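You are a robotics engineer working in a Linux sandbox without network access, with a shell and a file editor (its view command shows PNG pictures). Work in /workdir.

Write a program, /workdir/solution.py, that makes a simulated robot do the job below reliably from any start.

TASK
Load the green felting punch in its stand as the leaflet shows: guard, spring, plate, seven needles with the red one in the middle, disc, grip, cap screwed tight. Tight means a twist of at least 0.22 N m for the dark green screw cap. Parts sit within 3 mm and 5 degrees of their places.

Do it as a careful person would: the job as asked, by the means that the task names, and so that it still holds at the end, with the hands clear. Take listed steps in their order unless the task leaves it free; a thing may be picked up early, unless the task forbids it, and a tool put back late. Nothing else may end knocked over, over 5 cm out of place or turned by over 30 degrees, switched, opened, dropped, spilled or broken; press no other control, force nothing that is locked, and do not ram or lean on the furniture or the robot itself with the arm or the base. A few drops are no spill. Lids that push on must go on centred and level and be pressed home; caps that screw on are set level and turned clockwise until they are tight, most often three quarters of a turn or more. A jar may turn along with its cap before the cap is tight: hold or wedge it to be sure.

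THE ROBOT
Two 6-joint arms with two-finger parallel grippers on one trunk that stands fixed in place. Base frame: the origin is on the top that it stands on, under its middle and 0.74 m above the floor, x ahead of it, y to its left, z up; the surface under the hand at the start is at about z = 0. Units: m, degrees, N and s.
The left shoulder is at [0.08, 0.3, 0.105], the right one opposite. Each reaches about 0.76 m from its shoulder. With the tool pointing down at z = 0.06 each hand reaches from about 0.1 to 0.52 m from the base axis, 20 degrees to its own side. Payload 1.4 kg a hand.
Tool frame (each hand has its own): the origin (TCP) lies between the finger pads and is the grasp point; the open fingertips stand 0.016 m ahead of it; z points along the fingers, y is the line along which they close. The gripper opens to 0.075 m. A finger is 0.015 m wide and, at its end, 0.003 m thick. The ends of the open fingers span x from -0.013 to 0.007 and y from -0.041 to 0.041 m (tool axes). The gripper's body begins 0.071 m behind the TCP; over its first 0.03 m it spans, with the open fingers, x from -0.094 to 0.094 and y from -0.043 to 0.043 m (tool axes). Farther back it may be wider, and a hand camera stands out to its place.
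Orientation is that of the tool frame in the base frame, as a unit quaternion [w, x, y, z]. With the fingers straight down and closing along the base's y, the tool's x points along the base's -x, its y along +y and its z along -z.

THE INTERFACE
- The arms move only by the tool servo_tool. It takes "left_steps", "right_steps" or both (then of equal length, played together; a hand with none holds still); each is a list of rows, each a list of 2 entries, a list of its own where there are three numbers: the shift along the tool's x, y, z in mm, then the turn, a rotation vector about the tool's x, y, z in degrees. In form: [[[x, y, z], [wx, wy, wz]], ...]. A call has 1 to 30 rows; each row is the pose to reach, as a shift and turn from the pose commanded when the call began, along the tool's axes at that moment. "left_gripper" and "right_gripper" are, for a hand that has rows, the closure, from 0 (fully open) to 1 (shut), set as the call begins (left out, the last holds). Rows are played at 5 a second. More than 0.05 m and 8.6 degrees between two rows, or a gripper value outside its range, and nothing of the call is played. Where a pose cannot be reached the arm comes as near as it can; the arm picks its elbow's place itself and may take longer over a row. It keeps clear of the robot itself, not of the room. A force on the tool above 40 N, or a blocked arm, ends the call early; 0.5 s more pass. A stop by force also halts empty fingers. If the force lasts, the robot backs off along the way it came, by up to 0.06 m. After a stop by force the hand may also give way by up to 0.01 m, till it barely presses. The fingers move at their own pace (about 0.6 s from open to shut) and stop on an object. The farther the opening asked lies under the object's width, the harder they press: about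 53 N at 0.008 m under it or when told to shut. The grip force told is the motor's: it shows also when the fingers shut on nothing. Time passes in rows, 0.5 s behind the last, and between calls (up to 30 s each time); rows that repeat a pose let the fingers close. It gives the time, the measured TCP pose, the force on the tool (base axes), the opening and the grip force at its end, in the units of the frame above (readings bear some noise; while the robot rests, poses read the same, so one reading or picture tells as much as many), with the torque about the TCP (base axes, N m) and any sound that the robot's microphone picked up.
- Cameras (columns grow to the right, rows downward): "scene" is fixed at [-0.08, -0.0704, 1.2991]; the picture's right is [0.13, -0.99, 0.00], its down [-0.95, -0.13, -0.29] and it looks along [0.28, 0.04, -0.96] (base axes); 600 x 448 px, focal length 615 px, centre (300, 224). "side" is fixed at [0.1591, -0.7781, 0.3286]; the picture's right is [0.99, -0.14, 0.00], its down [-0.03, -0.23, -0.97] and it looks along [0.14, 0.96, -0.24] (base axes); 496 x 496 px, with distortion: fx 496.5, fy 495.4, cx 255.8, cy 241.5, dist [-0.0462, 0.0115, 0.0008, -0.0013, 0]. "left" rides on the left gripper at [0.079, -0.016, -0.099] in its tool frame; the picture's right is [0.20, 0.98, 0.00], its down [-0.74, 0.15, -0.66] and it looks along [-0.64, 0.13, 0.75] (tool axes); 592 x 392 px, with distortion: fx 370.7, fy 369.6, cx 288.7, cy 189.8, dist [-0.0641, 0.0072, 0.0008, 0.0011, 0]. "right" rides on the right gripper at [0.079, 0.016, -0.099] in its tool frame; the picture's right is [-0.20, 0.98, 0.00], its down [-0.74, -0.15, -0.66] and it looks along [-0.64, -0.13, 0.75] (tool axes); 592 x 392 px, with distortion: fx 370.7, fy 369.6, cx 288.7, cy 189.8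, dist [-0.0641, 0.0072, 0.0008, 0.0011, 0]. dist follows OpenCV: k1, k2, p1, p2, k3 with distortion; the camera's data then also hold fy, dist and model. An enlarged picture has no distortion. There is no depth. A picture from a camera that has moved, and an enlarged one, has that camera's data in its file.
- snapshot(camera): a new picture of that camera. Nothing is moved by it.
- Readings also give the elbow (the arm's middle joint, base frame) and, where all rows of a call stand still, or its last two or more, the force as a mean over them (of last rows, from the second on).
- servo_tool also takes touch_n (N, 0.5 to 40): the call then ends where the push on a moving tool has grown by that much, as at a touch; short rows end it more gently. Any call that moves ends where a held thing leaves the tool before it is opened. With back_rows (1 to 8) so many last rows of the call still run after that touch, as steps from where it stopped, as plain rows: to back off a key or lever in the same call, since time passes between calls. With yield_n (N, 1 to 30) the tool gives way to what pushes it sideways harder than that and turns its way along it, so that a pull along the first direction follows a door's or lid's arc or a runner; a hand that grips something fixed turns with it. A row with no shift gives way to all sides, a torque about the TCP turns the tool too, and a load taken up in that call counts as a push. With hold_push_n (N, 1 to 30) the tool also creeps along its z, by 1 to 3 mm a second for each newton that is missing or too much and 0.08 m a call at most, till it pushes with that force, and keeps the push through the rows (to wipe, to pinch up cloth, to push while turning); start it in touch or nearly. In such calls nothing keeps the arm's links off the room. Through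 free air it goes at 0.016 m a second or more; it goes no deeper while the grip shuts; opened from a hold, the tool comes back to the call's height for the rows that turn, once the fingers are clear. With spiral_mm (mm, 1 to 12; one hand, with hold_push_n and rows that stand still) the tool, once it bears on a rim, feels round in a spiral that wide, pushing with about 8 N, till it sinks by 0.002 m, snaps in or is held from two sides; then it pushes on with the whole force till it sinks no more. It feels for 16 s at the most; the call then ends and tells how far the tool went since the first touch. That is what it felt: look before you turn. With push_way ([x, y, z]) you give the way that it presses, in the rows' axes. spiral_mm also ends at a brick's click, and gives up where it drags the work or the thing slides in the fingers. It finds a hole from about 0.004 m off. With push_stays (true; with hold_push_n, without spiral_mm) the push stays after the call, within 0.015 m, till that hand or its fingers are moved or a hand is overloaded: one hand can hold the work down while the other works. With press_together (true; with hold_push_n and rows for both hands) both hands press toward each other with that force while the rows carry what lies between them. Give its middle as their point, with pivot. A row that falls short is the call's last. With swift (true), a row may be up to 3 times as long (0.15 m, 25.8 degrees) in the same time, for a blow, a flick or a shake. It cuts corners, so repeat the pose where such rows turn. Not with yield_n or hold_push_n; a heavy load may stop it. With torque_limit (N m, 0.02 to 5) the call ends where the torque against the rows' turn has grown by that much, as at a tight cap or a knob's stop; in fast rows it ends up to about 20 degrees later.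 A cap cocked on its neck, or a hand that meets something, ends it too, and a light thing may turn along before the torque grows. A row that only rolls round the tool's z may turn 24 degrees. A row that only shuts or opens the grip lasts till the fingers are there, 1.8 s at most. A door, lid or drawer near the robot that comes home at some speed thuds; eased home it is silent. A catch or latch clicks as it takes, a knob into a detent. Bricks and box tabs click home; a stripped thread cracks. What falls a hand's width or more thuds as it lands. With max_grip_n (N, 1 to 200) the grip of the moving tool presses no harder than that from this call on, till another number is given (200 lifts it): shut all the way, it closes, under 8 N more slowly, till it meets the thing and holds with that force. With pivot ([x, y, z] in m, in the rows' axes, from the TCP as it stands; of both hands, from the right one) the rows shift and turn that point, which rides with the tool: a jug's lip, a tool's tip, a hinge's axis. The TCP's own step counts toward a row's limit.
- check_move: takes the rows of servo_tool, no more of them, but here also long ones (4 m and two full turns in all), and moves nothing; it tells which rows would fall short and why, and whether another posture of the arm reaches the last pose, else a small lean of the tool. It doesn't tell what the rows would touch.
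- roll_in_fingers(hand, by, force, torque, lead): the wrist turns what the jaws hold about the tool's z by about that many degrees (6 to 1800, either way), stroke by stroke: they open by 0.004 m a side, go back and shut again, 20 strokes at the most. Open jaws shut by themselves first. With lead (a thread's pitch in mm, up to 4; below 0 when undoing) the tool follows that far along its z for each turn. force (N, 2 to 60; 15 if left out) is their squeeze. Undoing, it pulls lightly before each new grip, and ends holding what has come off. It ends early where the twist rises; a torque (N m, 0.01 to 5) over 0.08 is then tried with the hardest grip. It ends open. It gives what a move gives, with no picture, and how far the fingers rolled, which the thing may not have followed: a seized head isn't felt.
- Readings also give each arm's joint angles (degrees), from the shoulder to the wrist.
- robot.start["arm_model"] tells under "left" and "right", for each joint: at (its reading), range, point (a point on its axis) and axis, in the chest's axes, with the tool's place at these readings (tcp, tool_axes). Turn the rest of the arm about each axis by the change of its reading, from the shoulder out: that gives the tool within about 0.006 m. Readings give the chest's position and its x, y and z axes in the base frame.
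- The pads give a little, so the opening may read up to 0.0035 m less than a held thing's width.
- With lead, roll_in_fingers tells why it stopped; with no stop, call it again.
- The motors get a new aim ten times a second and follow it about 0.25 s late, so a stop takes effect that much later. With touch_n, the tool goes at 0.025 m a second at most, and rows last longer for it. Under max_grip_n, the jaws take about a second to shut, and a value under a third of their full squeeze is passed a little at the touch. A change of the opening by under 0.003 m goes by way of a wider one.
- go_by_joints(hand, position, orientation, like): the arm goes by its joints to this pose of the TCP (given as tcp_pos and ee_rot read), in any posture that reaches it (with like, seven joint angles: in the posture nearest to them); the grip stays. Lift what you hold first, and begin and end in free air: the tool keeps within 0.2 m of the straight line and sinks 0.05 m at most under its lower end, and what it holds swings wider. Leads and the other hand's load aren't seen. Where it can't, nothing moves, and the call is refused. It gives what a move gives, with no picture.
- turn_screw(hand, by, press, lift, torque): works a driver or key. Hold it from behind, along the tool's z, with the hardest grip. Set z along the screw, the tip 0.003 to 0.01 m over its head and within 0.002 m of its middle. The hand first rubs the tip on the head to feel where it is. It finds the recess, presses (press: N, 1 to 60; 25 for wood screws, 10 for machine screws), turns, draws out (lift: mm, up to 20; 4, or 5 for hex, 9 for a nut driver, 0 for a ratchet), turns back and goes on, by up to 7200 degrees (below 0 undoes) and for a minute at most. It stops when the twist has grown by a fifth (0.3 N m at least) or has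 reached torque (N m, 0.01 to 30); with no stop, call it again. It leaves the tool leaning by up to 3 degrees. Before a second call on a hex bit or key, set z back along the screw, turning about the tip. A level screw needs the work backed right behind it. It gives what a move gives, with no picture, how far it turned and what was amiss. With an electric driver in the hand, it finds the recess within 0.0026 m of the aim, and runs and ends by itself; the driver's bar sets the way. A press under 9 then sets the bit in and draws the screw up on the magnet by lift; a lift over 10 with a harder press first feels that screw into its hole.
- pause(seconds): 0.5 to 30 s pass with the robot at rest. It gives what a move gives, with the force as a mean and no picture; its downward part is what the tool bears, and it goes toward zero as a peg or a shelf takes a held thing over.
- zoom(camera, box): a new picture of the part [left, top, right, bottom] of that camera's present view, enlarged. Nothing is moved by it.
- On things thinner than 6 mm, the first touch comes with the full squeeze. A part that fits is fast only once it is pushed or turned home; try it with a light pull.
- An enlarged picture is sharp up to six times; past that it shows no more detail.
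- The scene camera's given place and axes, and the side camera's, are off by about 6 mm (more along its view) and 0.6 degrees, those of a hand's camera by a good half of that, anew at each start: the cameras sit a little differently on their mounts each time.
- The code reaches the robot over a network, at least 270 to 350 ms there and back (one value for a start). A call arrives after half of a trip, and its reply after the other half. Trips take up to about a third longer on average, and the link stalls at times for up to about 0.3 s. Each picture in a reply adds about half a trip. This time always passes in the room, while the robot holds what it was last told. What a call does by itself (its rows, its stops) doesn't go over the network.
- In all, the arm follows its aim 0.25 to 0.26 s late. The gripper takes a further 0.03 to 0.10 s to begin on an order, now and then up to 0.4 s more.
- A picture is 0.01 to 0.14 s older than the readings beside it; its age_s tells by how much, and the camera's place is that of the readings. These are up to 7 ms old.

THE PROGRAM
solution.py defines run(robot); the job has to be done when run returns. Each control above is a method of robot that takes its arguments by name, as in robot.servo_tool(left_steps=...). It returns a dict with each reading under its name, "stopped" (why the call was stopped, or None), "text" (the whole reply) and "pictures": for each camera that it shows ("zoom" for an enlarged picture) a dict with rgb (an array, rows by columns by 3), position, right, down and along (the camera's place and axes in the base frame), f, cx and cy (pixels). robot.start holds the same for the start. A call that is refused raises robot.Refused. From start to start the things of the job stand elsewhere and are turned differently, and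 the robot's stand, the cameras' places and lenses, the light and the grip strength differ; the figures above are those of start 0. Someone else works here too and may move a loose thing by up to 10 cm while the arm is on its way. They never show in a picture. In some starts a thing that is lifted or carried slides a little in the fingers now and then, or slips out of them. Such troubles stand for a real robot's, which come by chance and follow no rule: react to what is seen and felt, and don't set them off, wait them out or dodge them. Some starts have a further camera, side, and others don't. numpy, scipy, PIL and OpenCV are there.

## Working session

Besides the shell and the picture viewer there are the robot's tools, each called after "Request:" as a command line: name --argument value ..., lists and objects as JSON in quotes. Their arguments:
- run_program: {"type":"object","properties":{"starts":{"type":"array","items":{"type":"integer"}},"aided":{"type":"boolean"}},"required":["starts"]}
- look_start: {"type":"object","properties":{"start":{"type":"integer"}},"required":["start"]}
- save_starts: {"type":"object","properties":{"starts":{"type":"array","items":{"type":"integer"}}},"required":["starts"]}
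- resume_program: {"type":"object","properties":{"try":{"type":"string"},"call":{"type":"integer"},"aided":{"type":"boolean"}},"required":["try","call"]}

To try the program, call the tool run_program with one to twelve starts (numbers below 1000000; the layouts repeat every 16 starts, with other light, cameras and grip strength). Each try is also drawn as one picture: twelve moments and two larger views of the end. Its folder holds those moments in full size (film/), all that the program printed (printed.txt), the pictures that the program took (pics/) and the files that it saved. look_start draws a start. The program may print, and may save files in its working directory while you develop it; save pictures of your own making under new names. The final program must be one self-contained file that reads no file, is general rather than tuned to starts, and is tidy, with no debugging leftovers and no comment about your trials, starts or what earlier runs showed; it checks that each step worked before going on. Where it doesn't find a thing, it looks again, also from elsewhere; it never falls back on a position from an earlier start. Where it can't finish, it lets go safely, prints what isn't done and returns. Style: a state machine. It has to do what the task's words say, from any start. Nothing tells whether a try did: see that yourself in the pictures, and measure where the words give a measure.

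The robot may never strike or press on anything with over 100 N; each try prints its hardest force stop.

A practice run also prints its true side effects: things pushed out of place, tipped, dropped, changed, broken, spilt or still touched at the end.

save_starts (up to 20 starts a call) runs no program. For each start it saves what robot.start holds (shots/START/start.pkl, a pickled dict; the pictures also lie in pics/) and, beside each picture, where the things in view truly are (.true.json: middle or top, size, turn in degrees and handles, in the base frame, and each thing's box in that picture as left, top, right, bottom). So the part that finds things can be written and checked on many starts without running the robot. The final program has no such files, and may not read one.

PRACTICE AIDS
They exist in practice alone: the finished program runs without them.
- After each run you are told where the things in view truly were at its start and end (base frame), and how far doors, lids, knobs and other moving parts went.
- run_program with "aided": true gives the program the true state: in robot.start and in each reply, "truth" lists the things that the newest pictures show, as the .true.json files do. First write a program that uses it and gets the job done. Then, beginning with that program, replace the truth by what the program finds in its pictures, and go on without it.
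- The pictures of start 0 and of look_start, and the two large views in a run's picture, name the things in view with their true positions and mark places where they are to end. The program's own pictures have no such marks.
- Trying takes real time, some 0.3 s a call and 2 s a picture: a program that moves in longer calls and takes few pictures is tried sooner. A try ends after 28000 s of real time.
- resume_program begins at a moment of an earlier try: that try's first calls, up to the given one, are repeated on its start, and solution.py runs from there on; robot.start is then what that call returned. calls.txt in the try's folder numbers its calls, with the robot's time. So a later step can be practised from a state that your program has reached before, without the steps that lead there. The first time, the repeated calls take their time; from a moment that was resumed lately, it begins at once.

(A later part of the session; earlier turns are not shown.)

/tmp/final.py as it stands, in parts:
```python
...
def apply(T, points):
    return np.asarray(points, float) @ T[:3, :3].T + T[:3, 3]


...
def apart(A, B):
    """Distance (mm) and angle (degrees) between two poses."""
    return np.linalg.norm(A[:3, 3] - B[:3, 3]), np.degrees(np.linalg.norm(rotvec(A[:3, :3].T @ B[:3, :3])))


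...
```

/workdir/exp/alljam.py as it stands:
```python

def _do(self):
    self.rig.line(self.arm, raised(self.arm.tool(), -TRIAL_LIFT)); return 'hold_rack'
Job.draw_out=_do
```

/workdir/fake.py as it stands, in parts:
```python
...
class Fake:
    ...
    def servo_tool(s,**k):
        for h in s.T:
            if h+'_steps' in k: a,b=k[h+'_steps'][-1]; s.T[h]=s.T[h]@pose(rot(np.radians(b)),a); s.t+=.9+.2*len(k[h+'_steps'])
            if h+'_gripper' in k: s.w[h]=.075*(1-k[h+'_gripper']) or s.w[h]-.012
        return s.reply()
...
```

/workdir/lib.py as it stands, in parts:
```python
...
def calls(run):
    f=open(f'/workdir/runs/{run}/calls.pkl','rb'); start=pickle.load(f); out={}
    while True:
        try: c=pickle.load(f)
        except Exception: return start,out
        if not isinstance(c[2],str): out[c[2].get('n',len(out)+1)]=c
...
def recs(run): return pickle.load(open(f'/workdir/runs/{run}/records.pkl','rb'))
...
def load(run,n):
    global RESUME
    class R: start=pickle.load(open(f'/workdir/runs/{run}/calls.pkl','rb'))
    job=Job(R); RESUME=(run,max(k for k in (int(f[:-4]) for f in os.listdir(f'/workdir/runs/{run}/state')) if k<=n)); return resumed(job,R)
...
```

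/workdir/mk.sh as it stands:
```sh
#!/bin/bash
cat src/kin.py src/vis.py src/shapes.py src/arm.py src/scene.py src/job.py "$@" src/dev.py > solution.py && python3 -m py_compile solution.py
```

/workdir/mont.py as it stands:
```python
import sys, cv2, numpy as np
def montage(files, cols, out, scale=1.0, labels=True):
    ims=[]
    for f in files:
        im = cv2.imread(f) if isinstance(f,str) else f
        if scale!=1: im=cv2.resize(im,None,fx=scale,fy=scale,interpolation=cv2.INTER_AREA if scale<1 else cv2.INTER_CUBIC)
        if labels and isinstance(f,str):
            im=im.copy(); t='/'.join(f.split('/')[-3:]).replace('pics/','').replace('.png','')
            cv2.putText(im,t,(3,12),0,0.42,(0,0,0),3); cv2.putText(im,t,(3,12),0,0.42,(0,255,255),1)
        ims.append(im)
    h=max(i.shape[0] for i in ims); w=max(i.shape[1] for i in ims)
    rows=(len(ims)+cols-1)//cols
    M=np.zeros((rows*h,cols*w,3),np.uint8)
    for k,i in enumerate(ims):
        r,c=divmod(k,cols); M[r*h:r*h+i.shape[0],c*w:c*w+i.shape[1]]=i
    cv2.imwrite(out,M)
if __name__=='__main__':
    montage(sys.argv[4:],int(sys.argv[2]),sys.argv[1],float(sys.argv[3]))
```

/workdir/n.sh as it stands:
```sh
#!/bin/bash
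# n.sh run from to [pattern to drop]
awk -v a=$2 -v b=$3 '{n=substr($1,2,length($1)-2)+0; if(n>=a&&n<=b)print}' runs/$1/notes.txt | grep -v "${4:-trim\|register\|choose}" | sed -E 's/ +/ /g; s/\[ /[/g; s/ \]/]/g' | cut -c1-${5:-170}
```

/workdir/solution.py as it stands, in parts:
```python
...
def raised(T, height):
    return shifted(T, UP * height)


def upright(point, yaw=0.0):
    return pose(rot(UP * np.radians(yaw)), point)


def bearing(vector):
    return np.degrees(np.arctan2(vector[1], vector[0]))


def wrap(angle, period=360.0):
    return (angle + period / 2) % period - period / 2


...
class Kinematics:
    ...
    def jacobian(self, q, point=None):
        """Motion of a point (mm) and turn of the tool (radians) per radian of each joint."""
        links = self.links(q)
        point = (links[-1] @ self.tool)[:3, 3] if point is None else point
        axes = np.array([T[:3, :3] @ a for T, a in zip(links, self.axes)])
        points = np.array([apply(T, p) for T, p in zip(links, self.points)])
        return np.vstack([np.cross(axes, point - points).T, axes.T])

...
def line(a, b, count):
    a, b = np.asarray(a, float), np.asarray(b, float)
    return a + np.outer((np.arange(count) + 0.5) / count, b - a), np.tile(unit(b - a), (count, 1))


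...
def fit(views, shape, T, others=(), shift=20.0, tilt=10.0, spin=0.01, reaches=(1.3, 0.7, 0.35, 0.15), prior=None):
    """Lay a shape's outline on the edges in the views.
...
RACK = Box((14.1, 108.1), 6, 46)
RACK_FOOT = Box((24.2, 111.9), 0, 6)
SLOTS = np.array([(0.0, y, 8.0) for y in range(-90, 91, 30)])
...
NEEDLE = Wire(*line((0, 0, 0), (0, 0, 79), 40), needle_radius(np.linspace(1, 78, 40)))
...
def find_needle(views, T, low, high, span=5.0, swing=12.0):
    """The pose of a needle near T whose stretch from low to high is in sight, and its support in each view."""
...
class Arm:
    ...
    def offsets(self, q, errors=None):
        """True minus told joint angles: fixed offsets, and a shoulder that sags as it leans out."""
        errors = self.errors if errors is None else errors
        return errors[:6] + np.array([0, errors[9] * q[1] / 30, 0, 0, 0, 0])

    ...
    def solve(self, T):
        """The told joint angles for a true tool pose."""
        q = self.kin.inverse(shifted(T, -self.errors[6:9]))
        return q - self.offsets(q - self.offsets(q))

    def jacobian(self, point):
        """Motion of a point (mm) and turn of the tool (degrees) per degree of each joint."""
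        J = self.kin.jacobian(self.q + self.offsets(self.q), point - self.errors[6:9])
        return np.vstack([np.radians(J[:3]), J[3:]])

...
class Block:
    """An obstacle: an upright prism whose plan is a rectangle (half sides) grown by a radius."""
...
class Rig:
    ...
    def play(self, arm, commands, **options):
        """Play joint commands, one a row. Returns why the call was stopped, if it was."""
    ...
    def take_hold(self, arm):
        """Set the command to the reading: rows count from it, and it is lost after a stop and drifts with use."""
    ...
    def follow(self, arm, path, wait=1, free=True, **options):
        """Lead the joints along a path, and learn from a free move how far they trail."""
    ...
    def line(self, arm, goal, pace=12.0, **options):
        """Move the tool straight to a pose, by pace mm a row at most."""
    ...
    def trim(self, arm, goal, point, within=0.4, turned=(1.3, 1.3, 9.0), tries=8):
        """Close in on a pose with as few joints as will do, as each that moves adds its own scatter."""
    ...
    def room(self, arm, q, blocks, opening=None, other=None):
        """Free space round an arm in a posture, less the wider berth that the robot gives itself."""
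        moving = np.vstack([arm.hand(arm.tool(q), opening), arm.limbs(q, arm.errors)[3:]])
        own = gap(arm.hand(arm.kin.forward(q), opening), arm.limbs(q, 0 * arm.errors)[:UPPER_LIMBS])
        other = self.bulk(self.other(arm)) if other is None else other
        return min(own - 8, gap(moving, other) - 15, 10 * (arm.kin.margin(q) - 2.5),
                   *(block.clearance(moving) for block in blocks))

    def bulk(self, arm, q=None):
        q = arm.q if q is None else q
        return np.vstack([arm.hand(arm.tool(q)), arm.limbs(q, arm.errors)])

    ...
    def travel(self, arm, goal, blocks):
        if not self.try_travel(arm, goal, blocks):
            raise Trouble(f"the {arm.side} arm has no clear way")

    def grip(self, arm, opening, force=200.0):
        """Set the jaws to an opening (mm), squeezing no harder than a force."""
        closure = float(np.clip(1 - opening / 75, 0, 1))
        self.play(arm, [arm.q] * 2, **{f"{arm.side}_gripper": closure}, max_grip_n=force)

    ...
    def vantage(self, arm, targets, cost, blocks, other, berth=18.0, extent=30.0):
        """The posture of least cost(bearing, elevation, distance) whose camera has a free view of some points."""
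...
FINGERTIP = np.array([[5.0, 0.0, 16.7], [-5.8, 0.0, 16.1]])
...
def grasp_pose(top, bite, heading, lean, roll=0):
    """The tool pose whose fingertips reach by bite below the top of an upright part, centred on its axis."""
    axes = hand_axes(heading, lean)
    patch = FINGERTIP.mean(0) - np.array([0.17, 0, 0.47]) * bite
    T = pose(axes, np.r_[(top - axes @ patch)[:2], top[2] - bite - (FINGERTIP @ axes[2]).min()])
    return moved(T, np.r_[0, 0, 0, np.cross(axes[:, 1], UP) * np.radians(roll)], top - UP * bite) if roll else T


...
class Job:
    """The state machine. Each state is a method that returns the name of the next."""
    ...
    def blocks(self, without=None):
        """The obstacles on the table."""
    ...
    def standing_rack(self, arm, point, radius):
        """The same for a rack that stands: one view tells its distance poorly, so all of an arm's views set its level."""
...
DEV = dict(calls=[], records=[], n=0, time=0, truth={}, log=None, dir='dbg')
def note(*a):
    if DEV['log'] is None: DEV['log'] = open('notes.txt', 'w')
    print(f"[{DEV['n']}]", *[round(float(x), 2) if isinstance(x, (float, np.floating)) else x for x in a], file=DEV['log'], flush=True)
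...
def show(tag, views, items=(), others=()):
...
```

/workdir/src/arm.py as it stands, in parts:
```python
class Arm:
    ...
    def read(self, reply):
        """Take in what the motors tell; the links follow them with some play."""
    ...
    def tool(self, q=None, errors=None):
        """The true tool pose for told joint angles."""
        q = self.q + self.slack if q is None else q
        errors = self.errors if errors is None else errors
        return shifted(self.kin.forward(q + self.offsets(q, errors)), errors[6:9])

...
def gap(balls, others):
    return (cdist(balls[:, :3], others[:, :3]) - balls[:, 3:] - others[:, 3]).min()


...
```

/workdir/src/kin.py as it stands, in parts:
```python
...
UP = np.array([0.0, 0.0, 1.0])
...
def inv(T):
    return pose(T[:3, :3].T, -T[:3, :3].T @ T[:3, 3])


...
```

View /workdir/runs/044_start107/x.jpg

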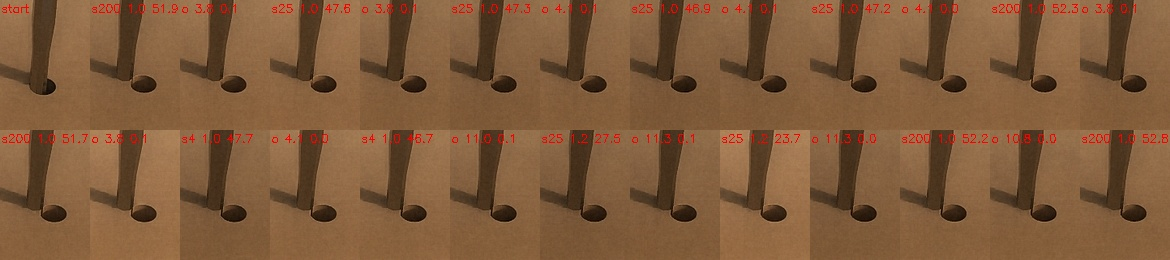

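```bash
cd /workdir && cat > an_mis.py <<'E'
from lib import *
import lib
J=pickle.load(open('JAM2.pkl','rb')); out=[]
for run in sorted({r['run'] for r in J if r['run'][:3]>='014'}):
    s,C=calls(run)
    try: R=[r for r in recs(run) if r['kind']=='show']
    except Exception: continue
    for j in (j for j in J if j['run']==run):
        n=j['n']; see=[r for r in R if 'see' in r['tag'] and 'needle' in r['tag'] and n-16<r['n']<n]
        if not see: continue
        see=see[-1]; job=load(run,see['n']); arm=job.rig.arms[j['side']=='right']
        n0=max(k for k in (int(f[:-4]) for f in os.listdir(f'/workdir/runs/{run}/state')) if k<=see['n']); tools={}
        for m in range(n0+1,n+2):
            if m in C and C[m][0] in('servo_tool','go_by_joints'): arm.read(C[m][2])
            tools[m]=arm.tool()
        chk=apart(tools[see['n']]@arm.mount,see['views'][0])[0]
        me=[r for r in R if 'measure' in r['tag'] and 'needle' in r['tag'] and n<r['n']<n+22]
        held=inv(me[0]['views'][0]@inv(arm.mount))@me[0]['poses'][0] if me and not j['jam'] else None
        out.append(dict(j,T=see['poses'][0],see=see['n'],tool=tools[n],before=tools[n-1],hover=tools[see['n']],held=held,chk=chk,mount=arm.mount))
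pickle.dump(out,open('MIS.pkl','wb'))
E
python3 an_mis.py; cat > t.py <<'E'
from lib import *
M=pickle.load(open('MIS.pkl','rb')); M=[m for m in M if not m['again']]
print(len(M),np.percentile([m['chk'] for m in M],[50,90,100]))
H=collections.defaultdict(list)
for m in M:
    if m['held'] is not None: H[m['run'],m['side']].append(apply(m['held'],[[0,0,0],[0,0,38],[0,0,72]])[:,1])
for side in ('left','right'):
  for grp in (('014','017','018','019'),('024','025','027'),('039',)):
    G=[np.array(v) for k,v in H.items() if k[1]==side and k[0][:3] in grp and len(v)>2]
    if G: print(side,grp,len(G),'mean',np.mean([np.median(g,0) for g in G],0),'between',np.std([np.median(g,0) for g in G],0),'within',np.median([g.std(0,ddof=1) for g in G],0))
X=[]
for m in M:
    c=apply(m['T'],UP*19); y=apply(inv(m['tool']),[c-UP*19,c+UP*19])[:,1]
    h=np.median(H[m['run'],m['side']],0)[:2] if H[m['run'],m['side']] else np.full(2,np.nan)
    y0=apply(inv(m['tool'])@m['T'],[[0,0,0],[0,0,38],[0,0,72]])[:,1]
    X.append(np.r_[y,y-h,y0,m['off']])
    if m['jam']: print(m['run'],m['side'],X[-1])
X=np.array(X); print(np.nanmean(X,0),np.nanstd(X,0)); print(np.nanpercentile(abs(X),[50,90,97],axis=0))
for a,b in ((-50,-25),(-25,-10),(-10,10),(10,25),(25,50)): k=(X[:,-1]>a)&(X[:,-1]<b); print(a,b,k.sum(),np.nanmean(X[k],0),np.nanstd(X[k],0))
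E
python3 t.py
```

```text
407 [0. 0. 0.]
left ('014', '017', '018', '019') 13 mean [-0.07 -0.03  0.01] between [0.07 0.07 0.1 ] within [0.07 0.05 0.08]
left ('024', '025', '027') 33 mean [-0.04 -0.04 -0.04] between [0.08 0.09 0.13] within [0.08 0.06 0.09]
left ('039',) 10 mean [-0.11 -0.07 -0.04] between [0.05 0.07 0.11] within [0.09 0.05 0.08]
right ('014', '017', '018', '019') 1 mean [ 0.04  0.   -0.03] between [0. 0. 0.] within [0.03 0.02 0.02]
right ('024', '025', '027') 5 mean [ 0.08  0.03 -0.02] between [0.1  0.05 0.06] within [0.12 0.14 0.12]
right ('039',) 1 mean [0.12 0.09 0.06] between [0. 0. 0.] within [0.06 0.02 0.02]
014_start34 left [ -0.33  -0.24  -0.32  -0.22  -0.47  -0.11   0.21 -30.08]
017_start44 left [ -0.54  -0.12  -0.42  -0.03  -0.47  -0.19   0.07 -21.29]
017_start50 right [-0.73 -0.6    nan   nan -0.73 -0.6  -0.49 30.68]
027_start102 left [  0.33   0.2    0.43   0.38   0.33   0.2    0.08 -24.92]
027_start95 left [ -0.87  -0.56  -0.83  -0.53  -1.19  -0.23   0.63 -38.01]
039_start100 right [ 0.56  0.3   0.24  0.06  0.69  0.17 -0.3  20.33]
039_start105 left [ -0.02  -0.17   0.15  -0.13  -0.41   0.22   0.79 -33.11]
039_start107 left [ -0.81  -0.81  -0.8   -0.8   -1.01  -0.61  -0.25 -30.97]
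[ -0.15  -0.17  -0.1   -0.14  -0.29  -0.03   0.19 -16.68] [ 0.45  0.38  0.46  0.4   0.61  0.26  0.41 23.07]
[[ 0.34  0.29  0.32  0.28  0.47  0.17  0.31 30.39]
 [ 0.76  0.68  0.74  0.68  1.07  0.42  0.72 37.25]
 [ 0.99  0.85  1.03  0.89  1.41  0.57  1.02 39.1 ]]
-50 -25 214 [ -0.24  -0.28  -0.18  -0.24  -0.47  -0.05   0.33 -32.67] [0.39 0.31 0.4  0.33 0.48 0.25 0.32 3.21]
-25 -10 90 [ -0.18  -0.21  -0.13  -0.18  -0.35  -0.03   0.25 -18.72] [0.49 0.4  0.5  0.42 0.65 0.27 0.39 4.57]
-10 10 40 [-0.09 -0.1  -0.04 -0.02 -0.12 -0.07 -0.01 -1.35] [0.37 0.34 0.38 0.34 0.54 0.2  0.38 5.79]
10 25 15 [ 0.13  0.05  0.16  0.13  0.13  0.05 -0.02 17.46] [0.26 0.2  0.24 0.2  0.35 0.23 0.49 4.1 ]
25 50 48 [ 0.23  0.21  0.21  0.23  0.41  0.03 -0.3  34.96] [0.49 0.4  0.53 0.44 0.62 0.28 0.31 4.38]
```

```bash
cd /workdir && ls -la exp/draws*.py exp/alljam.py; cat exp/draws5.py | cut -c1-260; ls runs | grep "^016\|^02[0-36]" | tr '\n' ' '; grep -h "JAM\|jam" runs/02[0-36]*/notes.txt runs/016*/notes.txt | head
```

```text
-rw-r--r-- 1 agent agent  119 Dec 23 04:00 exp/alljam.py
-rw-r--r-- 1 agent agent 2357 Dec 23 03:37 exp/draws.py
-rw-r--r-- 1 agent agent 2176 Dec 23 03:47 exp/draws2.py
-rw-r--r-- 1 agent agent 2472 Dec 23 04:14 exp/draws3.py
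-rw-r--r-- 1 agent agent 2938 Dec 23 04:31 exp/draws4.py
-rw-r--r-- 1 agent agent 3029 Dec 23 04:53 exp/draws5.py

import os
STARTS=[32,33,34,35,37,38,40,44,45,50]
_S=int(os.getcwd().split('start')[-1]); PINCH=[0,1.5][_S%2]
def _rk():
    tr=DEV['last'].get('truth') or []; r=[t for t in tr if 'rack' in t['name']]
    return np.r_[np.array(r[0]['centre'])*1000,r[0]['yaw'],r[0]['tilt']] if r else np.zeros(5)
def _nd(p):
    tr=[t for t in DEV['last'].get('truth') or [] if 'topped' in t['name']]
    t=min(tr,key=lambda t:np.linalg.norm(np.array(t['centre'][:2])*1000-p[:2])); return t['yaw'],t['tilt'],int(t['foot_top_z'][0]*1000)
def _choose(self):
    if not self.fitted: self.fitted.update(guard=np.eye(4),spring=np.eye(4),plate=upright(UP*80))
    if self.part.shape is not NEEDLE or self.needles=={}: return None
    return "read_rack" if self.needles is None else "draw"
def _draw(self):
    part, rack = self.part, self.places["rack"]; rig=self.rig
    slot=list(self.needles)[0]; top = apply(rack, SLOTS[slot] + UP * NEEDLE.high); hole=np.r_[SLOTS[slot][:2],46]
    del self.needles[slot]; self.fitted[part.name]=np.eye(4)
    way = self.approach(part, top, NEEDLE_LIFT, self.blocks("rack"), bearing(rack[:2, 0])); arm = self.arm
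    view, rack = self.standing_rack(arm, hole, 55, range(7))
    T, (support,) = find_needle([view], rack @ upright(SLOTS[slot]), 40, 75, span=3, swing=5); r0=_rk(); top=apply(T,UP*79); log=[]
    p=r0[:3]+apply(upright([0,0,0],r0[3]+90),SLOTS[slot])
    name,bite,fwd,force,wide=[('base',12,0,25,12),('bite7',7,0,25,12),('slow',12,0,4,12),('deep',12,3.5,25,12),('bite20',20,0,25,12),('nolimit',12,0,200,12),('slow7deep',7,2,4,12)][(slot+STARTS.index(_S))%7]
    f=np.r_[np.cos(np.radians(way[0])),np.sin(np.radians(way[0])),0]
    over=drawn_up(grasp_pose(top+f*fwd,bite,*way),bite+5); rig.line(arm,over,pace=6); rig.trim(arm,over,FINGERTIP[0],within=1.5); rig.line(arm,grasp_pose(top+f*fwd,bite,*way),pace=4,free=False)
    def goal(roll):
        d=_rk()-r0; now=apply(upright(rack[:3,3]+d[:3]*[1,1,0],bearing(rack[:2,0])+d[3]),apply(inv(rack),top))
        return moved(grasp_pose(now+f*fwd,bite,*way),np.r_[0,0,0,f*np.radians(roll)],now-UP*bite/2)
    for k in range(12):
        if k%6==0: rig.trim(arm,goal([-1.8,1.8][k//6]),FINGERTIP[0],within=.8,turned=(1,1,9),tries=5); log.append(round(float(np.degrees(arm.tool()[2,1])),1))
        rig.grip(arm,0,force=force); record('cycle',nd=_nd(p),rk=_rk(),w=arm.opening,F=DEV['last'][arm.side+'_grasp_force'],name=name)
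        rig.grip(arm,wide)
    rig.trim(arm,goal(0),FINGERTIP[0],within=.8,turned=(1,1,9),tries=5); show('open',[rig.look(arm,top-UP*38,25)]); rig.grip(arm,0,force=force)
    r1=_rk(); T0=arm.tool(); rig.line(arm,shifted(T0,UP*10),pace=4); r2=_rk(); n2=_nd(p); jam=r2[2]-r1[2]>1.5
    note('DRAW',name,slot,'JAM' if jam else 'free',r1-r0,n2,arm.opening,log)
    rig.grip(arm,14); rig.line(arm,drawn_up(arm.tool(),30))
    self.places['rack']=upright(self.places['rack'][:3,3]+(_rk()-r0)[:3]*[1,1,0],bearing(self.places['rack'][:2,0])+(_rk()-r0)[3])
    return 'choose'
Job.choose=_choose; Job.draw=_draw; Job.recover=lambda s:None
016_start42 020_start35 021_start32 021_start33 021_start34 021_start35 021_start37 021_start38 021_start39 021_start40 021_start43 021_start44 021_start45 021_start50 022_start33 022_start37 022_start40 022_start44 023_start32 023_start33 023_start34 023_start35 023_start37 023_start38 023_start40 023_start44 023_start45 023_start50 026_start86 [120] DRAW 1.5 0 JAM [-4.  2.  0. -1.  0.] (-61.0, 2, 17) (-61.0, 2, 17) [(2.0, 1), (3.9, 0), (3.9, 22), (3.5, 51), (3.5, 51), (3.5, 51), (3.5, 51), (3.5, 48), (3.9, 22), (4.3, 22)]
[130] DRAW 1.5 0 JAM [  7. -13.   0.   2.   0.] (14.0, 3, 16) (13.0, 3, 15) [(1.3, 4), (1.0, 30), (1.7, 14), (5.6, 0), (2.6, 0), (2.6, 0), (2.3, 0), (6.6, 0), (6.3, 0), (7.3, 0), (6.3, 0), (5.6, 1), (1.7, 6)]
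[160] DRAW 0 1 JAM [6. 9. 0. 1. 0.] (-45.0, 1, 14) (-45.0, 1, 14) [(1.0, 45), (0.8, 49), (1.0, 52), (1.0, 51), (1.0, 49), (1.0, 50), (1.0, 48), (1.0, 48), (1.0, 50), (1.0, 51)]
[125] DRAW 1.5 0 JAM [-1. -6.  0. -1.  0.] (-44.0, 3, 16) (-44.0, 3, 16) [(5.0, 0), (1.1, 60), (1.9, 1), (5.3, 0), (1.9, 1), (3.8, 0), (2.1, 0), (4.2, 0), (8.0, 0), (5.0, 0), (2.1, 1), (1.7, 3)]
[338] DRAW 0 5 JAM [0. 1. 0. 0. 0.] (-34.0, 2, 15) (-34.0, 2, 15) [(0.9, 52), (0.9, 50), (0.9, 54), (0.9, 52), (0.9, 50), (0.9, 53), (0.9, 46), (0.9, 48), (0.9, 53), (0.9, 53)]
[96] DRAW tipleft 0 JAM [ 5. -1.  0. -2.  0.] [ 6.  0.  7. -6.  1.] (-21.0, 3, 15) 1.2 (-20, 20, 0) -30.51
[250] DRAW tipleft 3 JAM [ 1. -1.  1. -1.  1.] [-3.  1.  2.  2.  0.] (-12.0, 4, 16) 0.8 (-10, 20, 0) -8.41
[294] DRAW tipleft 4 JAM [ 0. -1.  0.  0.  0.] [-2.  2.  6.  1.  3.] (-19.0, 3, 15) 1.2 (-10, 20, 0) -7.97
[310] DRAW tipright 5 JAM [0. 1. 1. 1. 1.] [-40.  13.   6. -37.   1.] (1.0, 3, 15) 0.8 (0, 20, 0) 2.59
[347] DRAW left 6 JAM [0. 0. 0. 0. 0.] [ 4. -3.  7.  3.  1.] (-40.0, 1, 17) 1.2 (-40, 20, 0) 36.41
```

```bash
cd /workdir && grep -n "tipleft" exp/draws4.py | cut -c1-330; grep -h "DRAW" runs/022*/notes.txt | awk '{print $3,$5}' | sort | uniq -c | tr '\n' ';'; echo; grep -h "DRAW" runs/023*/notes.txt | awk '{print $3,$5}' | sort | uniq -c | tr '\n' ';'; echo; grep -h "DRAW" runs/021*/notes.txt | awk '{print $3,$5}' | sort | uniq -c | tr '\n' ';'; sed -n '/def _draw/,$p' exp/draws4.py | sed -n '8,16p' | cut -c1-250
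```

```text
27:        name,step=[('fwd',np.r_[f*7,z]),('back',np.r_[-f*7,z]),('left',np.r_[l*7,z]),('right',np.r_[-l*7,z]),('tipfwd',np.r_[z,-l*a]),('tipback',np.r_[z,l*a]),('tipleft',np.r_[z,f*a]),('tipright',np.r_[z,-f*a])][kind]
      3 back JAM;     15 back free;     17 fwd free;      3 left JAM;     13 left free;      2 right JAM;     17 right free;     15 tipback free;      3 tipfwd JAM;     14 tipfwd free;      5 tipleft JAM;     19 tipleft free;      7 tipright JAM;     12 tipright free;
      1 base JAM;      9 base free;      3 bite20 JAM;      6 bite20 free;      9 bite7 free;      2 deep JAM;      7 deep free;      1 nolimit JAM;      8 nolimit free;      1 slow JAM;      8 slow free;      1 slow7deep JAM;      8 slow7deep free;
      2 0 JAM;     40 0 free;      3 1.5 JAM;     39 1.5 free;    p=r0[:3]+apply(upright([0,0,0],r0[3]+90),SLOTS[slot])
    over=drawn_up(grasp_pose(top,12,*way),17); rig.line(arm,over,pace=6); rig.trim(arm,over,FINGERTIP[0],within=1.5); rig.line(arm,grasp_pose(top,12,*way),pace=4,free=False)
    for kind in np.random.default_rng(_S*10+slot).permutation(8):
        d=_rk()-r0; now=apply(upright(rack[:3,3]+d[:3]*[1,1,0],bearing(rack[:2,0])+d[3]),apply(inv(rack),top))
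        rig.trim(arm,grasp_pose(now,12,*way),FINGERTIP[0],within=1.0,turned=(2.5,2.5,9),tries=3)
        rig.grip(arm,0,force=SQUEEZE); T0=arm.tool(); f=np.r_[np.cos(np.radians(way[0])),np.sin(np.radians(way[0])),0]; l=np.cross(UP,f); z=np.zeros(3); a=np.radians(5); ra=_rk()
        name,step=[('fwd',np.r_[f*7,z]),('back',np.r_[-f*7,z]),('left',np.r_[l*7,z]),('right',np.r_[-l*7,z]),('tipfwd',np.r_[z,-l*a]),('tipback',np.r_[z,l*a]),('tipleft',np.r_[z,f*a]),('tipright',np.r_[z,-f*a])][kind]
        rig.line(arm,moved(T0,step,now-UP*6),pace=3,free=False); r1=_rk(); v=rig.look(arm,now-UP*38,25); show('pushed',[v])
        rig.line(arm,shifted(arm.tool(),UP*11),pace=4,free=False); r2=_rk(); n2=_nd(p); jam=r2[2]-ra[2]>2.5
```

```bash
cd /workdir && cat > exp/side.py <<'E'

RESUME=('039_start107',188); K=2; N=198
def _draw(self):
    f=open(f'/workdir/runs/{RESUME[0]}/calls.pkl','rb'); pickle.load(f); C={}
    while len(C)<N+6:
        c=pickle.load(f)
        if not isinstance(c[2],str): C[c[2]['n']]=c
    rig=self.rig; arm,other=rig.arms; rack=self.places['rack']
    for n in range(RESUME[1]+1,N):
        if C[n][0] in('servo_tool','go_by_joints'): arm.read(C[n][2])
    t=apply(rack,SLOTS[K]+UP*55); h=bearing(arm.tool()[:2,1])-90
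    q=rig.vantage(other,[t],lambda b,e,d:abs(wrap(b-h-90,180))/10+abs(e-28)/12+d/60,self.blocks(),rig.bulk(arm),extent=20)
    rig.travel(other,q,self.blocks()); ims=[]
    def look():
        v=rig.look(other,t,28); show('s',[v]); ims.append(v.rgb[::-1,::-1,::-1]); show('o',[rig.look(arm,t-UP*6,18)])
        note([(x['centre'],x['tilt'],x['yaw']) for x in DEV['last'].get('truth',[]) if 'red top' in x['name']])
    look(); rig.robot.servo_tool(**C[N][1]); look()
    rig.robot.servo_tool(left_steps=[[[0,0,0],[0,0,0]]]*2,left_gripper=.6); look()
    cv2.imwrite('x.jpg',np.hstack([i[:,100:500] for i in ims]))
Job.draw=_draw; Job.recover=lambda s:None
E
./mk.sh && cat exp/side.py >> solution.py
```

```text
(no output)
```

Request:
resume_program --try "039_start107" --call 197

```text
start 107: the program ran to its end; ended at 299 s after 11 calls; force stops 0; side effects: none; picture: runs/045_start107/film.png
truly, at the start (base frame, m): clear guard tube middle [0.1, -0.047, 0.018], turned -145.0 degrees; guard spring middle [0.225, 0.115, 0.012], turned -113.0 degrees; white needle plate middle [0.196, 0.28, 0.013], turned 77.0 degrees; black pressure disc middle [0.308, -0.24, 0.007], turned -166.0 degrees; orange grip ring middle [0.35, -0.139, 0.01], turned 70.0 degrees; dark green screw cap middle [0.146, -0.22, 0.022], turned 93.0 degrees; folded teal t-shirt middle [0.293, -0.424, 0.03], turned -89.0 degrees; folded teal t-shirt middle [0.299, -0.419, 0.01], turned -91.0 degrees; beech needle rack middle [0.343, 0.118, 0.023], turned -77.0 degrees; mended teal t-shirt middle [0.549, -0.417, 0.033], its own corners (two of the hem, then the upper outer ends) [[0.451, -0.443, 0.002], [0.542, -0.455, 0.002], [0.622, -0.484, 0.003], [0.508, -0.348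, 0.003]], the middle of its top edge [0.651, -0.383, 0.009], 22% lying open; green punch barrel middle [0.265, -0.08, 0.07], turned -90.0 degrees; punch leaflet middle [0.561, 0.023, 0.133], turned -95.0 degrees
truly, at the end (base frame, m): white needle plate middle [0.265, -0.079, 0.093], turned 90.0 degrees; red topped needle middle [0.352, 0.088, 0.047], turned -21.0 degrees; yellow topped needle middle [0.358, 0.06, 0.047], turned 13.0 degrees; yellow topped needle middle [0.365, 0.031, 0.047], turned 13.0 degrees; yellow topped needle middle [0.325, 0.206, 0.047], turned 13.0 degrees; yellow topped needle middle [0.331, 0.177, 0.047], turned 13.0 degrees; yellow topped needle middle [0.338, 0.147, 0.047], turned 13.0 degrees; yellow topped needle middle [0.345, 0.118, 0.047], turned 13.0 degrees; black pressure disc middle [0.308, -0.24, 0.007], turned -166.0 degrees; orange grip ring middle [0.35, -0.139, 0.01], turned 70.0 degrees; dark green screw cap middle [0.146, -0.22, 0.022], turned 93.0 degrees; beech needle rack middle [0.343, 0.118, 0.023], turned -77.0 degrees; green punch barrel middle [0.265, -0.08, 0.07], turned -90.0 degrees; punch leaflet middle [0.561, 0.023, 0.133], turned -95.0 degrees; folded teal t-shirt middle [0.299, -0.419, 0.01], turned -91.0 degrees; folded teal t-shirt middle [0.293, -0.424, 0.03], turned -89.0 degrees
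Not done: red needle, needle 1, needle 2, needle 3, needle 4, needle 5, needle 6, disc, grip, cap, tightening the cap
```

View /workdir/runs/045_start107/x.jpg

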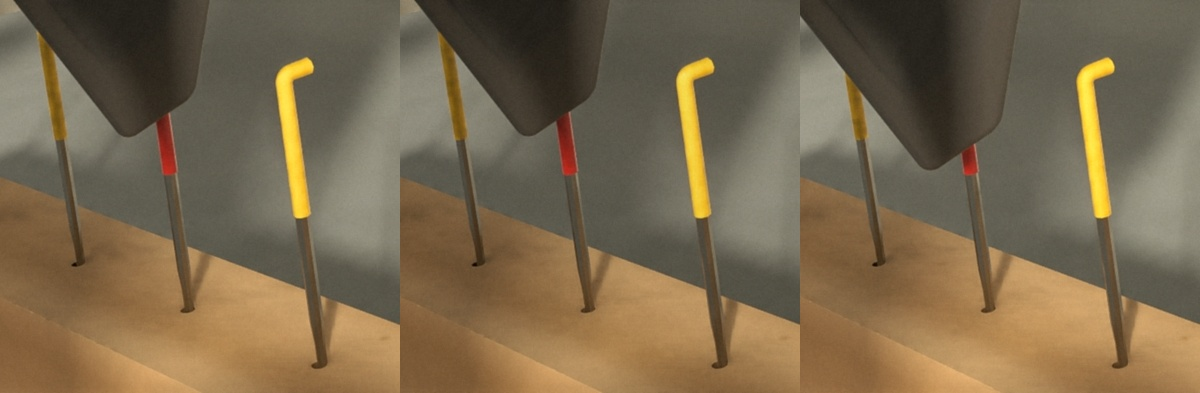

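```bash
cd /workdir && cat > exp/pull.py <<'E'

RESUME=('039_start107',188); K=2; N=198
KP=np.array([80,80,80,10,10,10.])
def _tr():
    tr=DEV['last'].get('truth') or []; r=[t for t in tr if 'rack' in t['name']][0]
    T=upright(np.array(r['centre'])*[1000,1000,0],r['yaw']+90); p=apply(T,SLOTS[K])
    t=min((t for t in tr if 'topped' in t['name']),key=lambda t:np.linalg.norm(np.array(t['centre'][:2])*1000-p[:2]))
    return np.r_[np.array(r['centre'])*1000,r['yaw'],r['tilt']],np.r_[t['tilt'],t['foot_top_z'][0]*1000]
def plan_press(self):
    rig, arm, rack, options = self.rig, self.arm, self.places["rack"], []
    other = rig.other(arm)
    bulk = np.vstack([rig.bulk(arm, arm.solve(raised(arm.tool(), lift))) for lift in np.linspace(0, 50, 3)]) + [0, 0, 0, 25]
    blocks = [*self.blocks("rack"), *(Block(rack @ upright(SLOTS[k]), (0, 0), 2, NEEDLE.high) for k in self.needles)]
    for along, swerve, lean in itertools.product(np.linspace(-105, 105, 15), range(-60, 61, 10), range(20, 61, 10)):
        point, ends = np.array([0, along, RACK.high]), RACK_FOOT.half[1] * np.array([-1, 1])
        lever = max((SLOTS[K][1] - ends) / (along - ends))
        way = bearing(apply(rack, point)[:2] - other.kin.base) + swerve, lean
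        postures = [other.solve(grasp_pose(apply(rack, point), -height, *way)) for height in (12, 60)]
        if lever < 4 and (room := min(rig.room(other, q, blocks, 0, bulk) for q in postures)) > 4:
            options.append((lever - min(room, 12) / 6 + abs(lean - 20) / 40, point, way))
    note("press plan", len(options), min(options, key=lambda option: option[0], default=None))
    return [option[1:] for option in sorted(options, key=lambda option: option[0])]
def _draw(self):
    f=open(f'/workdir/runs/{RESUME[0]}/calls.pkl','rb'); pickle.load(f); C={}
    while len(C)<N+6:
        c=pickle.load(f)
        if not isinstance(c[2],str): C[c[2]['n']]=c
    rig=self.rig; arm,other=rig.arms; rack=self.places['rack']; self.arm=arm
    for n in range(RESUME[1]+1,N+1):
        if C[n][0] in('servo_tool','go_by_joints'): arm.read(C[n][2])
    rig.take_hold(arm); rig.grip(other,0)
    point,way=plan_press(self)[0]
    rig.travel(other,other.solve(grasp_pose(apply(rack,point),-60,*way)),self.blocks())
    press = grasp_pose(apply(self.standing_rack(other, point, 70)[1], point), 0, *way)
    rig.trim(other, raised(press, 55), FINGERTIP[0], within=1.5); rig.line(other,raised(press,-2),pace=4,free=False)
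    def pusher(a,p):
        q0=a.q.copy(); J=a.kin.jacobian(q0+a.offsets(q0),p-a.errors[6:9])[:3]/1000
        return lambda F:q0+np.degrees(J.T@(UP*F)/KP)
    down=pusher(other,apply(other.tool(),FINGERTIP[0])); up=pusher(arm,apply(arm.tool(),[-2,0,10])); T0=arm.tool(); P0=other.tool()
    note('touch',(P0-press)[:3,3],other.force,down(-25)-other.q,up(20)-arm.q,*_tr()); h=0
    for P in np.arange(2,27,2.):
        H=min(8+1.3*P,32); rig.play(other,[down(-x) for x in np.linspace(h,H,4)[1:]]); h=H
        rig.play(arm,[up(x) for x in (P-1,P,P)]); show('p',[rig.look(arm,apply(rack,SLOTS[K]+UP*45),16)])
        r,n=_tr(); note('P',P,'H',H,(arm.tool()-T0)[:3,3],arm.force,(other.tool()-P0)[:3,3],other.force,r,n)
        if n[1]>22: break
Job.draw=_draw; Job.recover=lambda s:None
E
./mk.sh && cat exp/pull.py >> solution.py
```

```text
(no output)
```

Request:
resume_program --try "039_start107" --call 198 --aided true

```text
start 107: the program ran to its end; ended at 291 s after 2 calls; force stops 0; side effects: gp needle0 is still touched; picture: runs/046_start107/film.png
truly, at the start (base frame, m): clear guard tube middle [0.1, -0.047, 0.018], turned -145.0 degrees; guard spring middle [0.225, 0.115, 0.012], turned -113.0 degrees; white needle plate middle [0.196, 0.28, 0.013], turned 77.0 degrees; black pressure disc middle [0.308, -0.24, 0.007], turned -166.0 degrees; orange grip ring middle [0.35, -0.139, 0.01], turned 70.0 degrees; dark green screw cap middle [0.146, -0.22, 0.022], turned 93.0 degrees; folded teal t-shirt middle [0.293, -0.424, 0.03], turned -89.0 degrees; folded teal t-shirt middle [0.299, -0.419, 0.01], turned -91.0 degrees; beech needle rack middle [0.343, 0.118, 0.023], turned -77.0 degrees; mended teal t-shirt middle [0.549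, -0.417, 0.033], its own corners (two of the hem, then the upper outer ends) [[0.451, -0.443, 0.002], [0.542, -0.455, 0.002], [0.622, -0.484, 0.003], [0.508, -0.348, 0.003]], the middle of its top edge [0.651, -0.383, 0.009], 22% lying open; green punch barrel middle [0.265, -0.08, 0.07], turned -90.0 degrees; punch leaflet middle [0.561, 0.023, 0.133], turned -95.0 degrees
truly, at the end (base frame, m): white needle plate middle [0.265, -0.079, 0.093], turned 90.0 degrees; red topped needle middle [0.352, 0.089, 0.048], turned -21.0 degrees; yellow topped needle middle [0.358, 0.059, 0.047], turned 13.0 degrees; yellow topped needle middle [0.365, 0.03, 0.047], turned 13.0 degrees; yellow topped needle middle [0.332, 0.177, 0.047], turned 13.0 degrees; yellow topped needle middle [0.338, 0.147, 0.047], turned 13.0 degrees; yellow topped needle middle [0.345, 0.118, 0.047], turned 13.0 degrees; black pressure disc middle [0.308, -0.24, 0.007], turned -166.0 degrees; orange grip ring middle [0.35, -0.139, 0.01], turned 70.0 degrees; dark green screw cap middle [0.146, -0.22, 0.022], turned 93.0 degrees; beech needle rack middle [0.343, 0.117, 0.023], turned -77.0 degrees; green punch barrel middle [0.265, -0.08, 0.07], turned -90.0 degrees; punch leaflet middle [0.561, 0.023, 0.133], turned -95.0 degrees; folded teal t-shirt middle [0.293, -0.424, 0.03], turned -89.0 degrees; folded teal t-shirt middle [0.299, -0.419, 0.01], turned -91.0 degrees; mended teal t-shirt middle [0.549, -0.417, 0.033], its own corners (two of the hem, then the upper outer ends) [[0.451, -0.443, 0.002], [0.542, -0.455, 0.002], [0.622, -0.484, 0.003], [0.508, -0.348, 0.003]], the middle of its top edge [0.651, -0.383, 0.009], 22% lying open
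CRASH, see notes.txt
```

```bash
cd /workdir && ./n.sh 046_start107 0 999 trim 220; ls runs/046_start107/dbg
```

```text
[188] STATE draw red needle t 0
[190] press plan 0 None
[190] CRASH Traceback (most recent call last):
 File "solution.py", line 2035, in run
 try: _run(Recorder(robot))
 ~~~~^^^^^^^^^^^^^^^^^
 File "solution.py", line 1966, in run
 job.state = getattr(job, job.state)()
 ~~~~~~~~~~~~~~~~~~~~~~~^^
 File "solution.py", line 2071, in _draw
 point,way=plan_press(self)[0]
 ~~~~~~~~~~~~~~~~^^^
IndexError: list index out of range

[190] real 6.08 cpu 2.02ls: cannot access 'runs/046_start107/dbg': No such file or directory
```

```bash
cd /workdir && cat > t.py <<'E'
from lib import *
job=load('039_start107',188); rig=job.rig; arm,other=rig.arms; rack=job.places['rack']; K=2
blocks=[*job.blocks("rack"), *(Block(rack @ upright(SLOTS[k]), (0, 0), 2, NEEDLE.high) for k in range(7))]
P=[]
for along, swerve, lean in itertools.product(np.linspace(-105, 105, 8), range(-60, 61, 10), range(20, 71, 10)):
    point, ends = np.array([0, along, RACK.high]), RACK_FOOT.half[1] * np.array([-1, 1])
    lever = max((SLOTS[K][1] - ends) / (along - ends)); way = bearing(apply(rack, point)[:2] - other.kin.base) + swerve, lean
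    qs=[other.solve(grasp_pose(apply(rack, point), -height, *way)) for height in (12, 60)]
    if lever<4 and min(rig.room(other,q,blocks,0,rig.bulk(arm,arm.rest)) for q in qs)>4: P.append((lever,along,way,rig.bulk(other,qs[0])))
print(len(P))
for h,l in itertools.product(range(-90,1,15),(10,25,40)):
    T=grasp_pose(apply(rack,SLOTS[K]+UP*79),14,h,l); qs=[arm.solve(raised(T,z)) for z in (0,40)]
    r=min(rig.room(arm,q,job.blocks('rack'),14,rig.bulk(other,other.rest)) for q in qs); b=np.vstack([rig.bulk(arm,q) for q in qs])
    best={}
    for lever,along,way,bb in P:
        g=gap(b,bb)
        if g>best.get(along,(0,))[0]: best[along]=(round(g),round(way[0]),way[1])
    print(h,l,round(r),{int(k):v for k,v in best.items()})
E
python3 t.py
```

```text
151
-90 10 28 {-45: (4, 2, 70), -15: (11, -6, 70), 15: (8, -3, 70), 45: (20, 9, 70), 75: (25, 21, 70)}
-90 25 28 {-75: (6, 19, 70), -45: (10, 32, 70), -15: (12, 4, 70), 15: (8, -3, 70), 45: (23, -1, 70), 75: (22, 11, 70)}
-90 40 28 {-75: (10, 29, 60), -45: (14, 32, 70), -15: (17, 34, 70), 15: (8, -3, 70), 45: (12, 9, 70), 75: (16, 1, 70)}
-75 10 28 {-75: (4, 19, 70), -45: (7, 22, 70), -15: (12, -6, 70), 15: (3, -3, 70), 45: (13, 9, 70), 75: (14, 11, 70)}
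-75 25 28 {-75: (5, 19, 70), -45: (13, 32, 70), -15: (7, 24, 70), 15: (3, 7, 70), 45: (3, 19, 70), 75: (11, 21, 70)}
-75 40 28 {-75: (8, 29, 60), -45: (11, 32, 70), -15: (15, 44, 70), 15: (4, -3, 70)}
-60 10 28 {-75: (4, 19, 70), -45: (12, 32, 70), -15: (7, 14, 70)}
-60 25 28 {-75: (5, 19, 70), -45: (13, 32, 70), -15: (4, 34, 70)}
-60 40 28 {-75: (7, 29, 60), -45: (9, 32, 70), -15: (8, 44, 70)}
-45 10 28 {-75: (3, 19, 70), -45: (12, 32, 70), -15: (4, 24, 70)}
-45 25 28 {-75: (3, 19, 70), -45: (6, 32, 70)}
-45 40 28 {-75: (7, 29, 60), -45: (1, 32, 70)}
-30 10 28 {-75: (2, 19, 70), -45: (11, 32, 70), -15: (1, 34, 70), 75: (6, 1, 60)}
-30 25 28 {-75: (2, 19, 70)}
-30 40 28 {}
-15 10 28 {-75: (3, 19, 70), -45: (8, 32, 70), 45: (2, -1, 70), 75: (16, 1, 60)}
-15 25 28 {75: (15, 1, 60)}
-15 40 28 {75: (9, 1, 70)}
0 10 28 {-75: (4, 29, 60), 45: (17, -1, 70), 75: (22, 21, 70)}
0 25 28 {45: (12, -1, 70), 75: (28, 1, 70)}
0 40 28 {75: (11, 1, 70)}
```

```bash
cd /workdir && python3 -c "import mujoco" 2>&1 | tail -1; cat > t.py <<'E'
from lib import *
M=pickle.load(open('MIS.pkl','rb')); M=[m for m in M if not m['again'] and not m['jam']]
for grp in (('014','017','018','019'),('024','025','027'),('039',)):
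    X=[]
    for m in M:
        if m['run'][:3] not in grp: continue
        c=apply(m['T'],UP*19); y=apply(inv(m['tool']),[c-UP*19,c+UP*19])[:,1]
        bite=apply(m['held'],UP*79) if m['held'] is not None else np.full(3,np.nan)
        X.append(np.r_[y.mean(),m['dc'][:2],np.abs(m['dc'][:2]).sum(),bite])
    X=np.array(X); print(grp,'top in tool',np.nanmean(X[:,4:],0),np.nanstd(X[:,4:],0))
    for a,b in ((-2,-.7),(-.7,-.4),(-.4,-.1),(-.1,.2),(.2,.5),(.5,2)):
        k=(X[:,0]>a)&(X[:,0]<=b)
        if k.any(): print('  ',a,b,k.sum(),X[k,1:4].mean(0))
E
python3 t.py
```

```text
('014', '017', '018', '019') top in tool [-4.27 -0.01  7.08] [1.41 0.15 1.84]
   -2 -0.7 5 [0.36 0.6  1.18]
   -0.7 -0.4 21 [0.13 0.27 0.45]
   -0.4 -0.1 27 [0.19 0.15 0.5 ]
   -0.1 0.2 25 [0.21 0.07 0.32]
   0.2 0.5 7 [ 0.32 -0.14  0.6 ]
   0.5 2 9 [ 0.27 -0.12  0.45]
('024', '025', '027') top in tool [-3.23 -0.05 10.59] [1.24 0.16 1.48]
   -2 -0.7 21 [0.06 0.09 0.19]
   -0.7 -0.4 55 [0.04 0.04 0.1 ]
   -0.4 -0.1 67 [0.14 0.07 0.24]
   -0.1 0.2 52 [ 0.14 -0.01  0.24]
   0.2 0.5 26 [ 0.01 -0.04  0.04]
   0.5 2 13 [0.05 0.06 0.11]
('039',) top in tool [-4.99 -0.02  6.14] [1.5  0.16 1.83]
   -2 -0.7 2 [0. 0. 0.]
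   -0.7 -0.4 11 [-0.05  0.08  0.13]
   -0.4 -0.1 23 [0.05 0.16 0.31]
   -0.1 0.2 21 [0.12 0.01 0.19]
   0.2 0.5 9 [0.29 0.05 0.45]
   0.5 2 5 [0. 0. 0.]
```

```bash
cd /workdir && cat > exp/assay.py <<'E'

RESUME=('039_start107',188); N=198
def _draw(self):
    f=open(f'/workdir/runs/{RESUME[0]}/calls.pkl','rb'); pickle.load(f); C={}
    while len(C)<N+6:
        c=pickle.load(f)
        if not isinstance(c[2],str): C[c[2]['n']]=c
    rig=self.rig; arm,other=rig.arms; rack=self.places['rack']
    for n in range(RESUME[1]+1,N):
        if C[n][0] in('servo_tool','go_by_joints'): arm.read(C[n][2])
    rig.take_hold(arm); rig.grip(arm,14); K0=None
    for K,bite,lean,fwd,head,flip,pre,force,count in PLAN:
        hole=np.r_[SLOTS[K][:2],46]; top=apply(rack,SLOTS[K]+UP*79)
        rig.line(arm,raised(arm.tool(),35)); rig.line(arm,grasp_pose(top,-20,head,lean))
        if K!=K0:
            t=apply(rack,SLOTS[K]+UP*52); K0=K
            q=rig.vantage(other,[t],lambda b,e,d:abs(wrap(b-head-90,180))/10+abs(e-28)/12+d/60,self.blocks(),rig.bulk(arm,arm.solve(grasp_pose(top,10,head+15,lean))),extent=20)
            rig.travel(other,q,self.blocks())
        view,rack=self.standing_rack(arm,hole,55); T,_=find_needle([view],rack@upright(SLOTS[K]),40,75,span=3,swing=5)
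        top=apply(T,UP*19)+UP*60; s=1; R=self.standing_rack(other,hole,70)[1]; ref=upright(apply(R,SLOTS[K]),head); self.places['rack']=rack
        def G(h): return grasp_pose(top+ref[:3,0]*fwd,bite,h,lean)
        rig.line(arm,G(head+flip),pace=4,free=False); rig.trim(arm,G(head+flip),FINGERTIP[0],.5,(1,1,9))
        def look():
            v=rig.look(other,t,26); T,_=find_needle([v],ref,42,64,span=4,swing=7); B=fit([v],RACK,R,[],shift=3,tilt=.01,spin=.01,reaches=(2,1,.5))[0]
            show('s',[v]); return np.r_[apply(inv(ref)@T,[[0,0,0],[0,0,38],[0,0,70]])[:,0],(inv(ref)@T)[2,3],(inv(R)@B)[0,3]]
        for i in range(count):
            if flip:
                s=-s; rig.follow(arm,[arm.solve(G(h)) for h in head+flip*s*np.array([-.8,-.4,0,.4,.8,.95,1])]); rig.trim(arm,G(head+flip*s),FINGERTIP[0],.6,(1,1,9),tries=3)
            if pre: rig.grip(arm,pre)
            o=arm.opening; a=look(); rig.grip(arm,0,force); b=look(); note('C',K,bite,lean,fwd,head,flip,o,force,a,b,'d',b-a,arm.opening,DEV['last'].get('left_grasp_force')); rig.grip(arm,14)
Job.draw=_draw; Job.recover=lambda s:None
E
./mk.sh && cat exp/assay.py >> solution.py; echo "PLAN=[(2,14,22,0,-20,0,0,25,7),(2,14,22,0,-20,0,2.3,25,7),(2,9,22,0,-20,0,0,25,7),(2,14,22,0,-20,15,0,25,6),(2,9,22,0,-20,15,0,25,6)]" >> solution.py
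```

```text
(no output)
```

Request:
resume_program --try "039_start107" --call 197

```text
start 107: the program ran to its end; ended at 524 s after 195 calls; force stops 0; side effects: none; picture: runs/047_start107/film.png
truly, at the start (base frame, m): clear guard tube middle [0.1, -0.047, 0.018], turned -145.0 degrees; guard spring middle [0.225, 0.115, 0.012], turned -113.0 degrees; white needle plate middle [0.196, 0.28, 0.013], turned 77.0 degrees; black pressure disc middle [0.308, -0.24, 0.007], turned -166.0 degrees; orange grip ring middle [0.35, -0.139, 0.01], turned 70.0 degrees; dark green screw cap middle [0.146, -0.22, 0.022], turned 93.0 degrees; folded teal t-shirt middle [0.293, -0.424, 0.03], turned -89.0 degrees; folded teal t-shirt middle [0.299, -0.419, 0.01], turned -91.0 degrees; beech needle rack middle [0.343, 0.118, 0.023], turned -77.0 degrees; mended teal t-shirt middle [0.549, -0.417, 0.033], its own corners (two of the hem, then the upper outer ends) [[0.451, -0.443, 0.002], [0.542, -0.455, 0.002], [0.622, -0.484, 0.003], [0.508, -0.348, 0.003]], the middle of its top edge [0.651, -0.383, 0.009], 22% lying open; green punch barrel middle [0.265, -0.08, 0.07], turned -90.0 degrees; punch leaflet middle [0.561, 0.023, 0.133], turned -95.0 degrees
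truly, at the end (base frame, m): white needle plate middle [0.265, -0.079, 0.093], turned 90.0 degrees; red topped needle middle [0.35, 0.088, 0.048], turned -4.0 degrees; yellow topped needle middle [0.357, 0.059, 0.048], turned 13.0 degrees; yellow topped needle middle [0.364, 0.03, 0.048], turned 13.0 degrees; yellow topped needle middle [0.324, 0.206, 0.048], turned 13.0 degrees; yellow topped needle middle [0.33, 0.176, 0.048], turned 13.0 degrees; yellow topped needle middle [0.337, 0.147, 0.048], turned 13.0 degrees; yellow topped needle middle [0.344, 0.118, 0.048], turned 13.0 degrees; black pressure disc middle [0.308, -0.24, 0.007], turned -166.0 degrees; orange grip ring middle [0.35, -0.139, 0.01], turned 70.0 degrees; dark green screw cap middle [0.146, -0.22, 0.022], turned 93.0 degrees; beech needle rack middle [0.343, 0.118, 0.023], turned -77.0 degrees; green punch barrel middle [0.265, -0.08, 0.07], turned -90.0 degrees; punch leaflet middle [0.561, 0.023, 0.133], turned -95.0 degrees; folded teal t-shirt middle [0.293, -0.424, 0.03], turned -89.0 degrees; folded teal t-shirt middle [0.299, -0.419, 0.01], turned -91.0 degrees
Not done: red needle, needle 1, needle 2, needle 3, needle 4, needle 5, needle 6, disc, grip, cap, tightening the cap
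```

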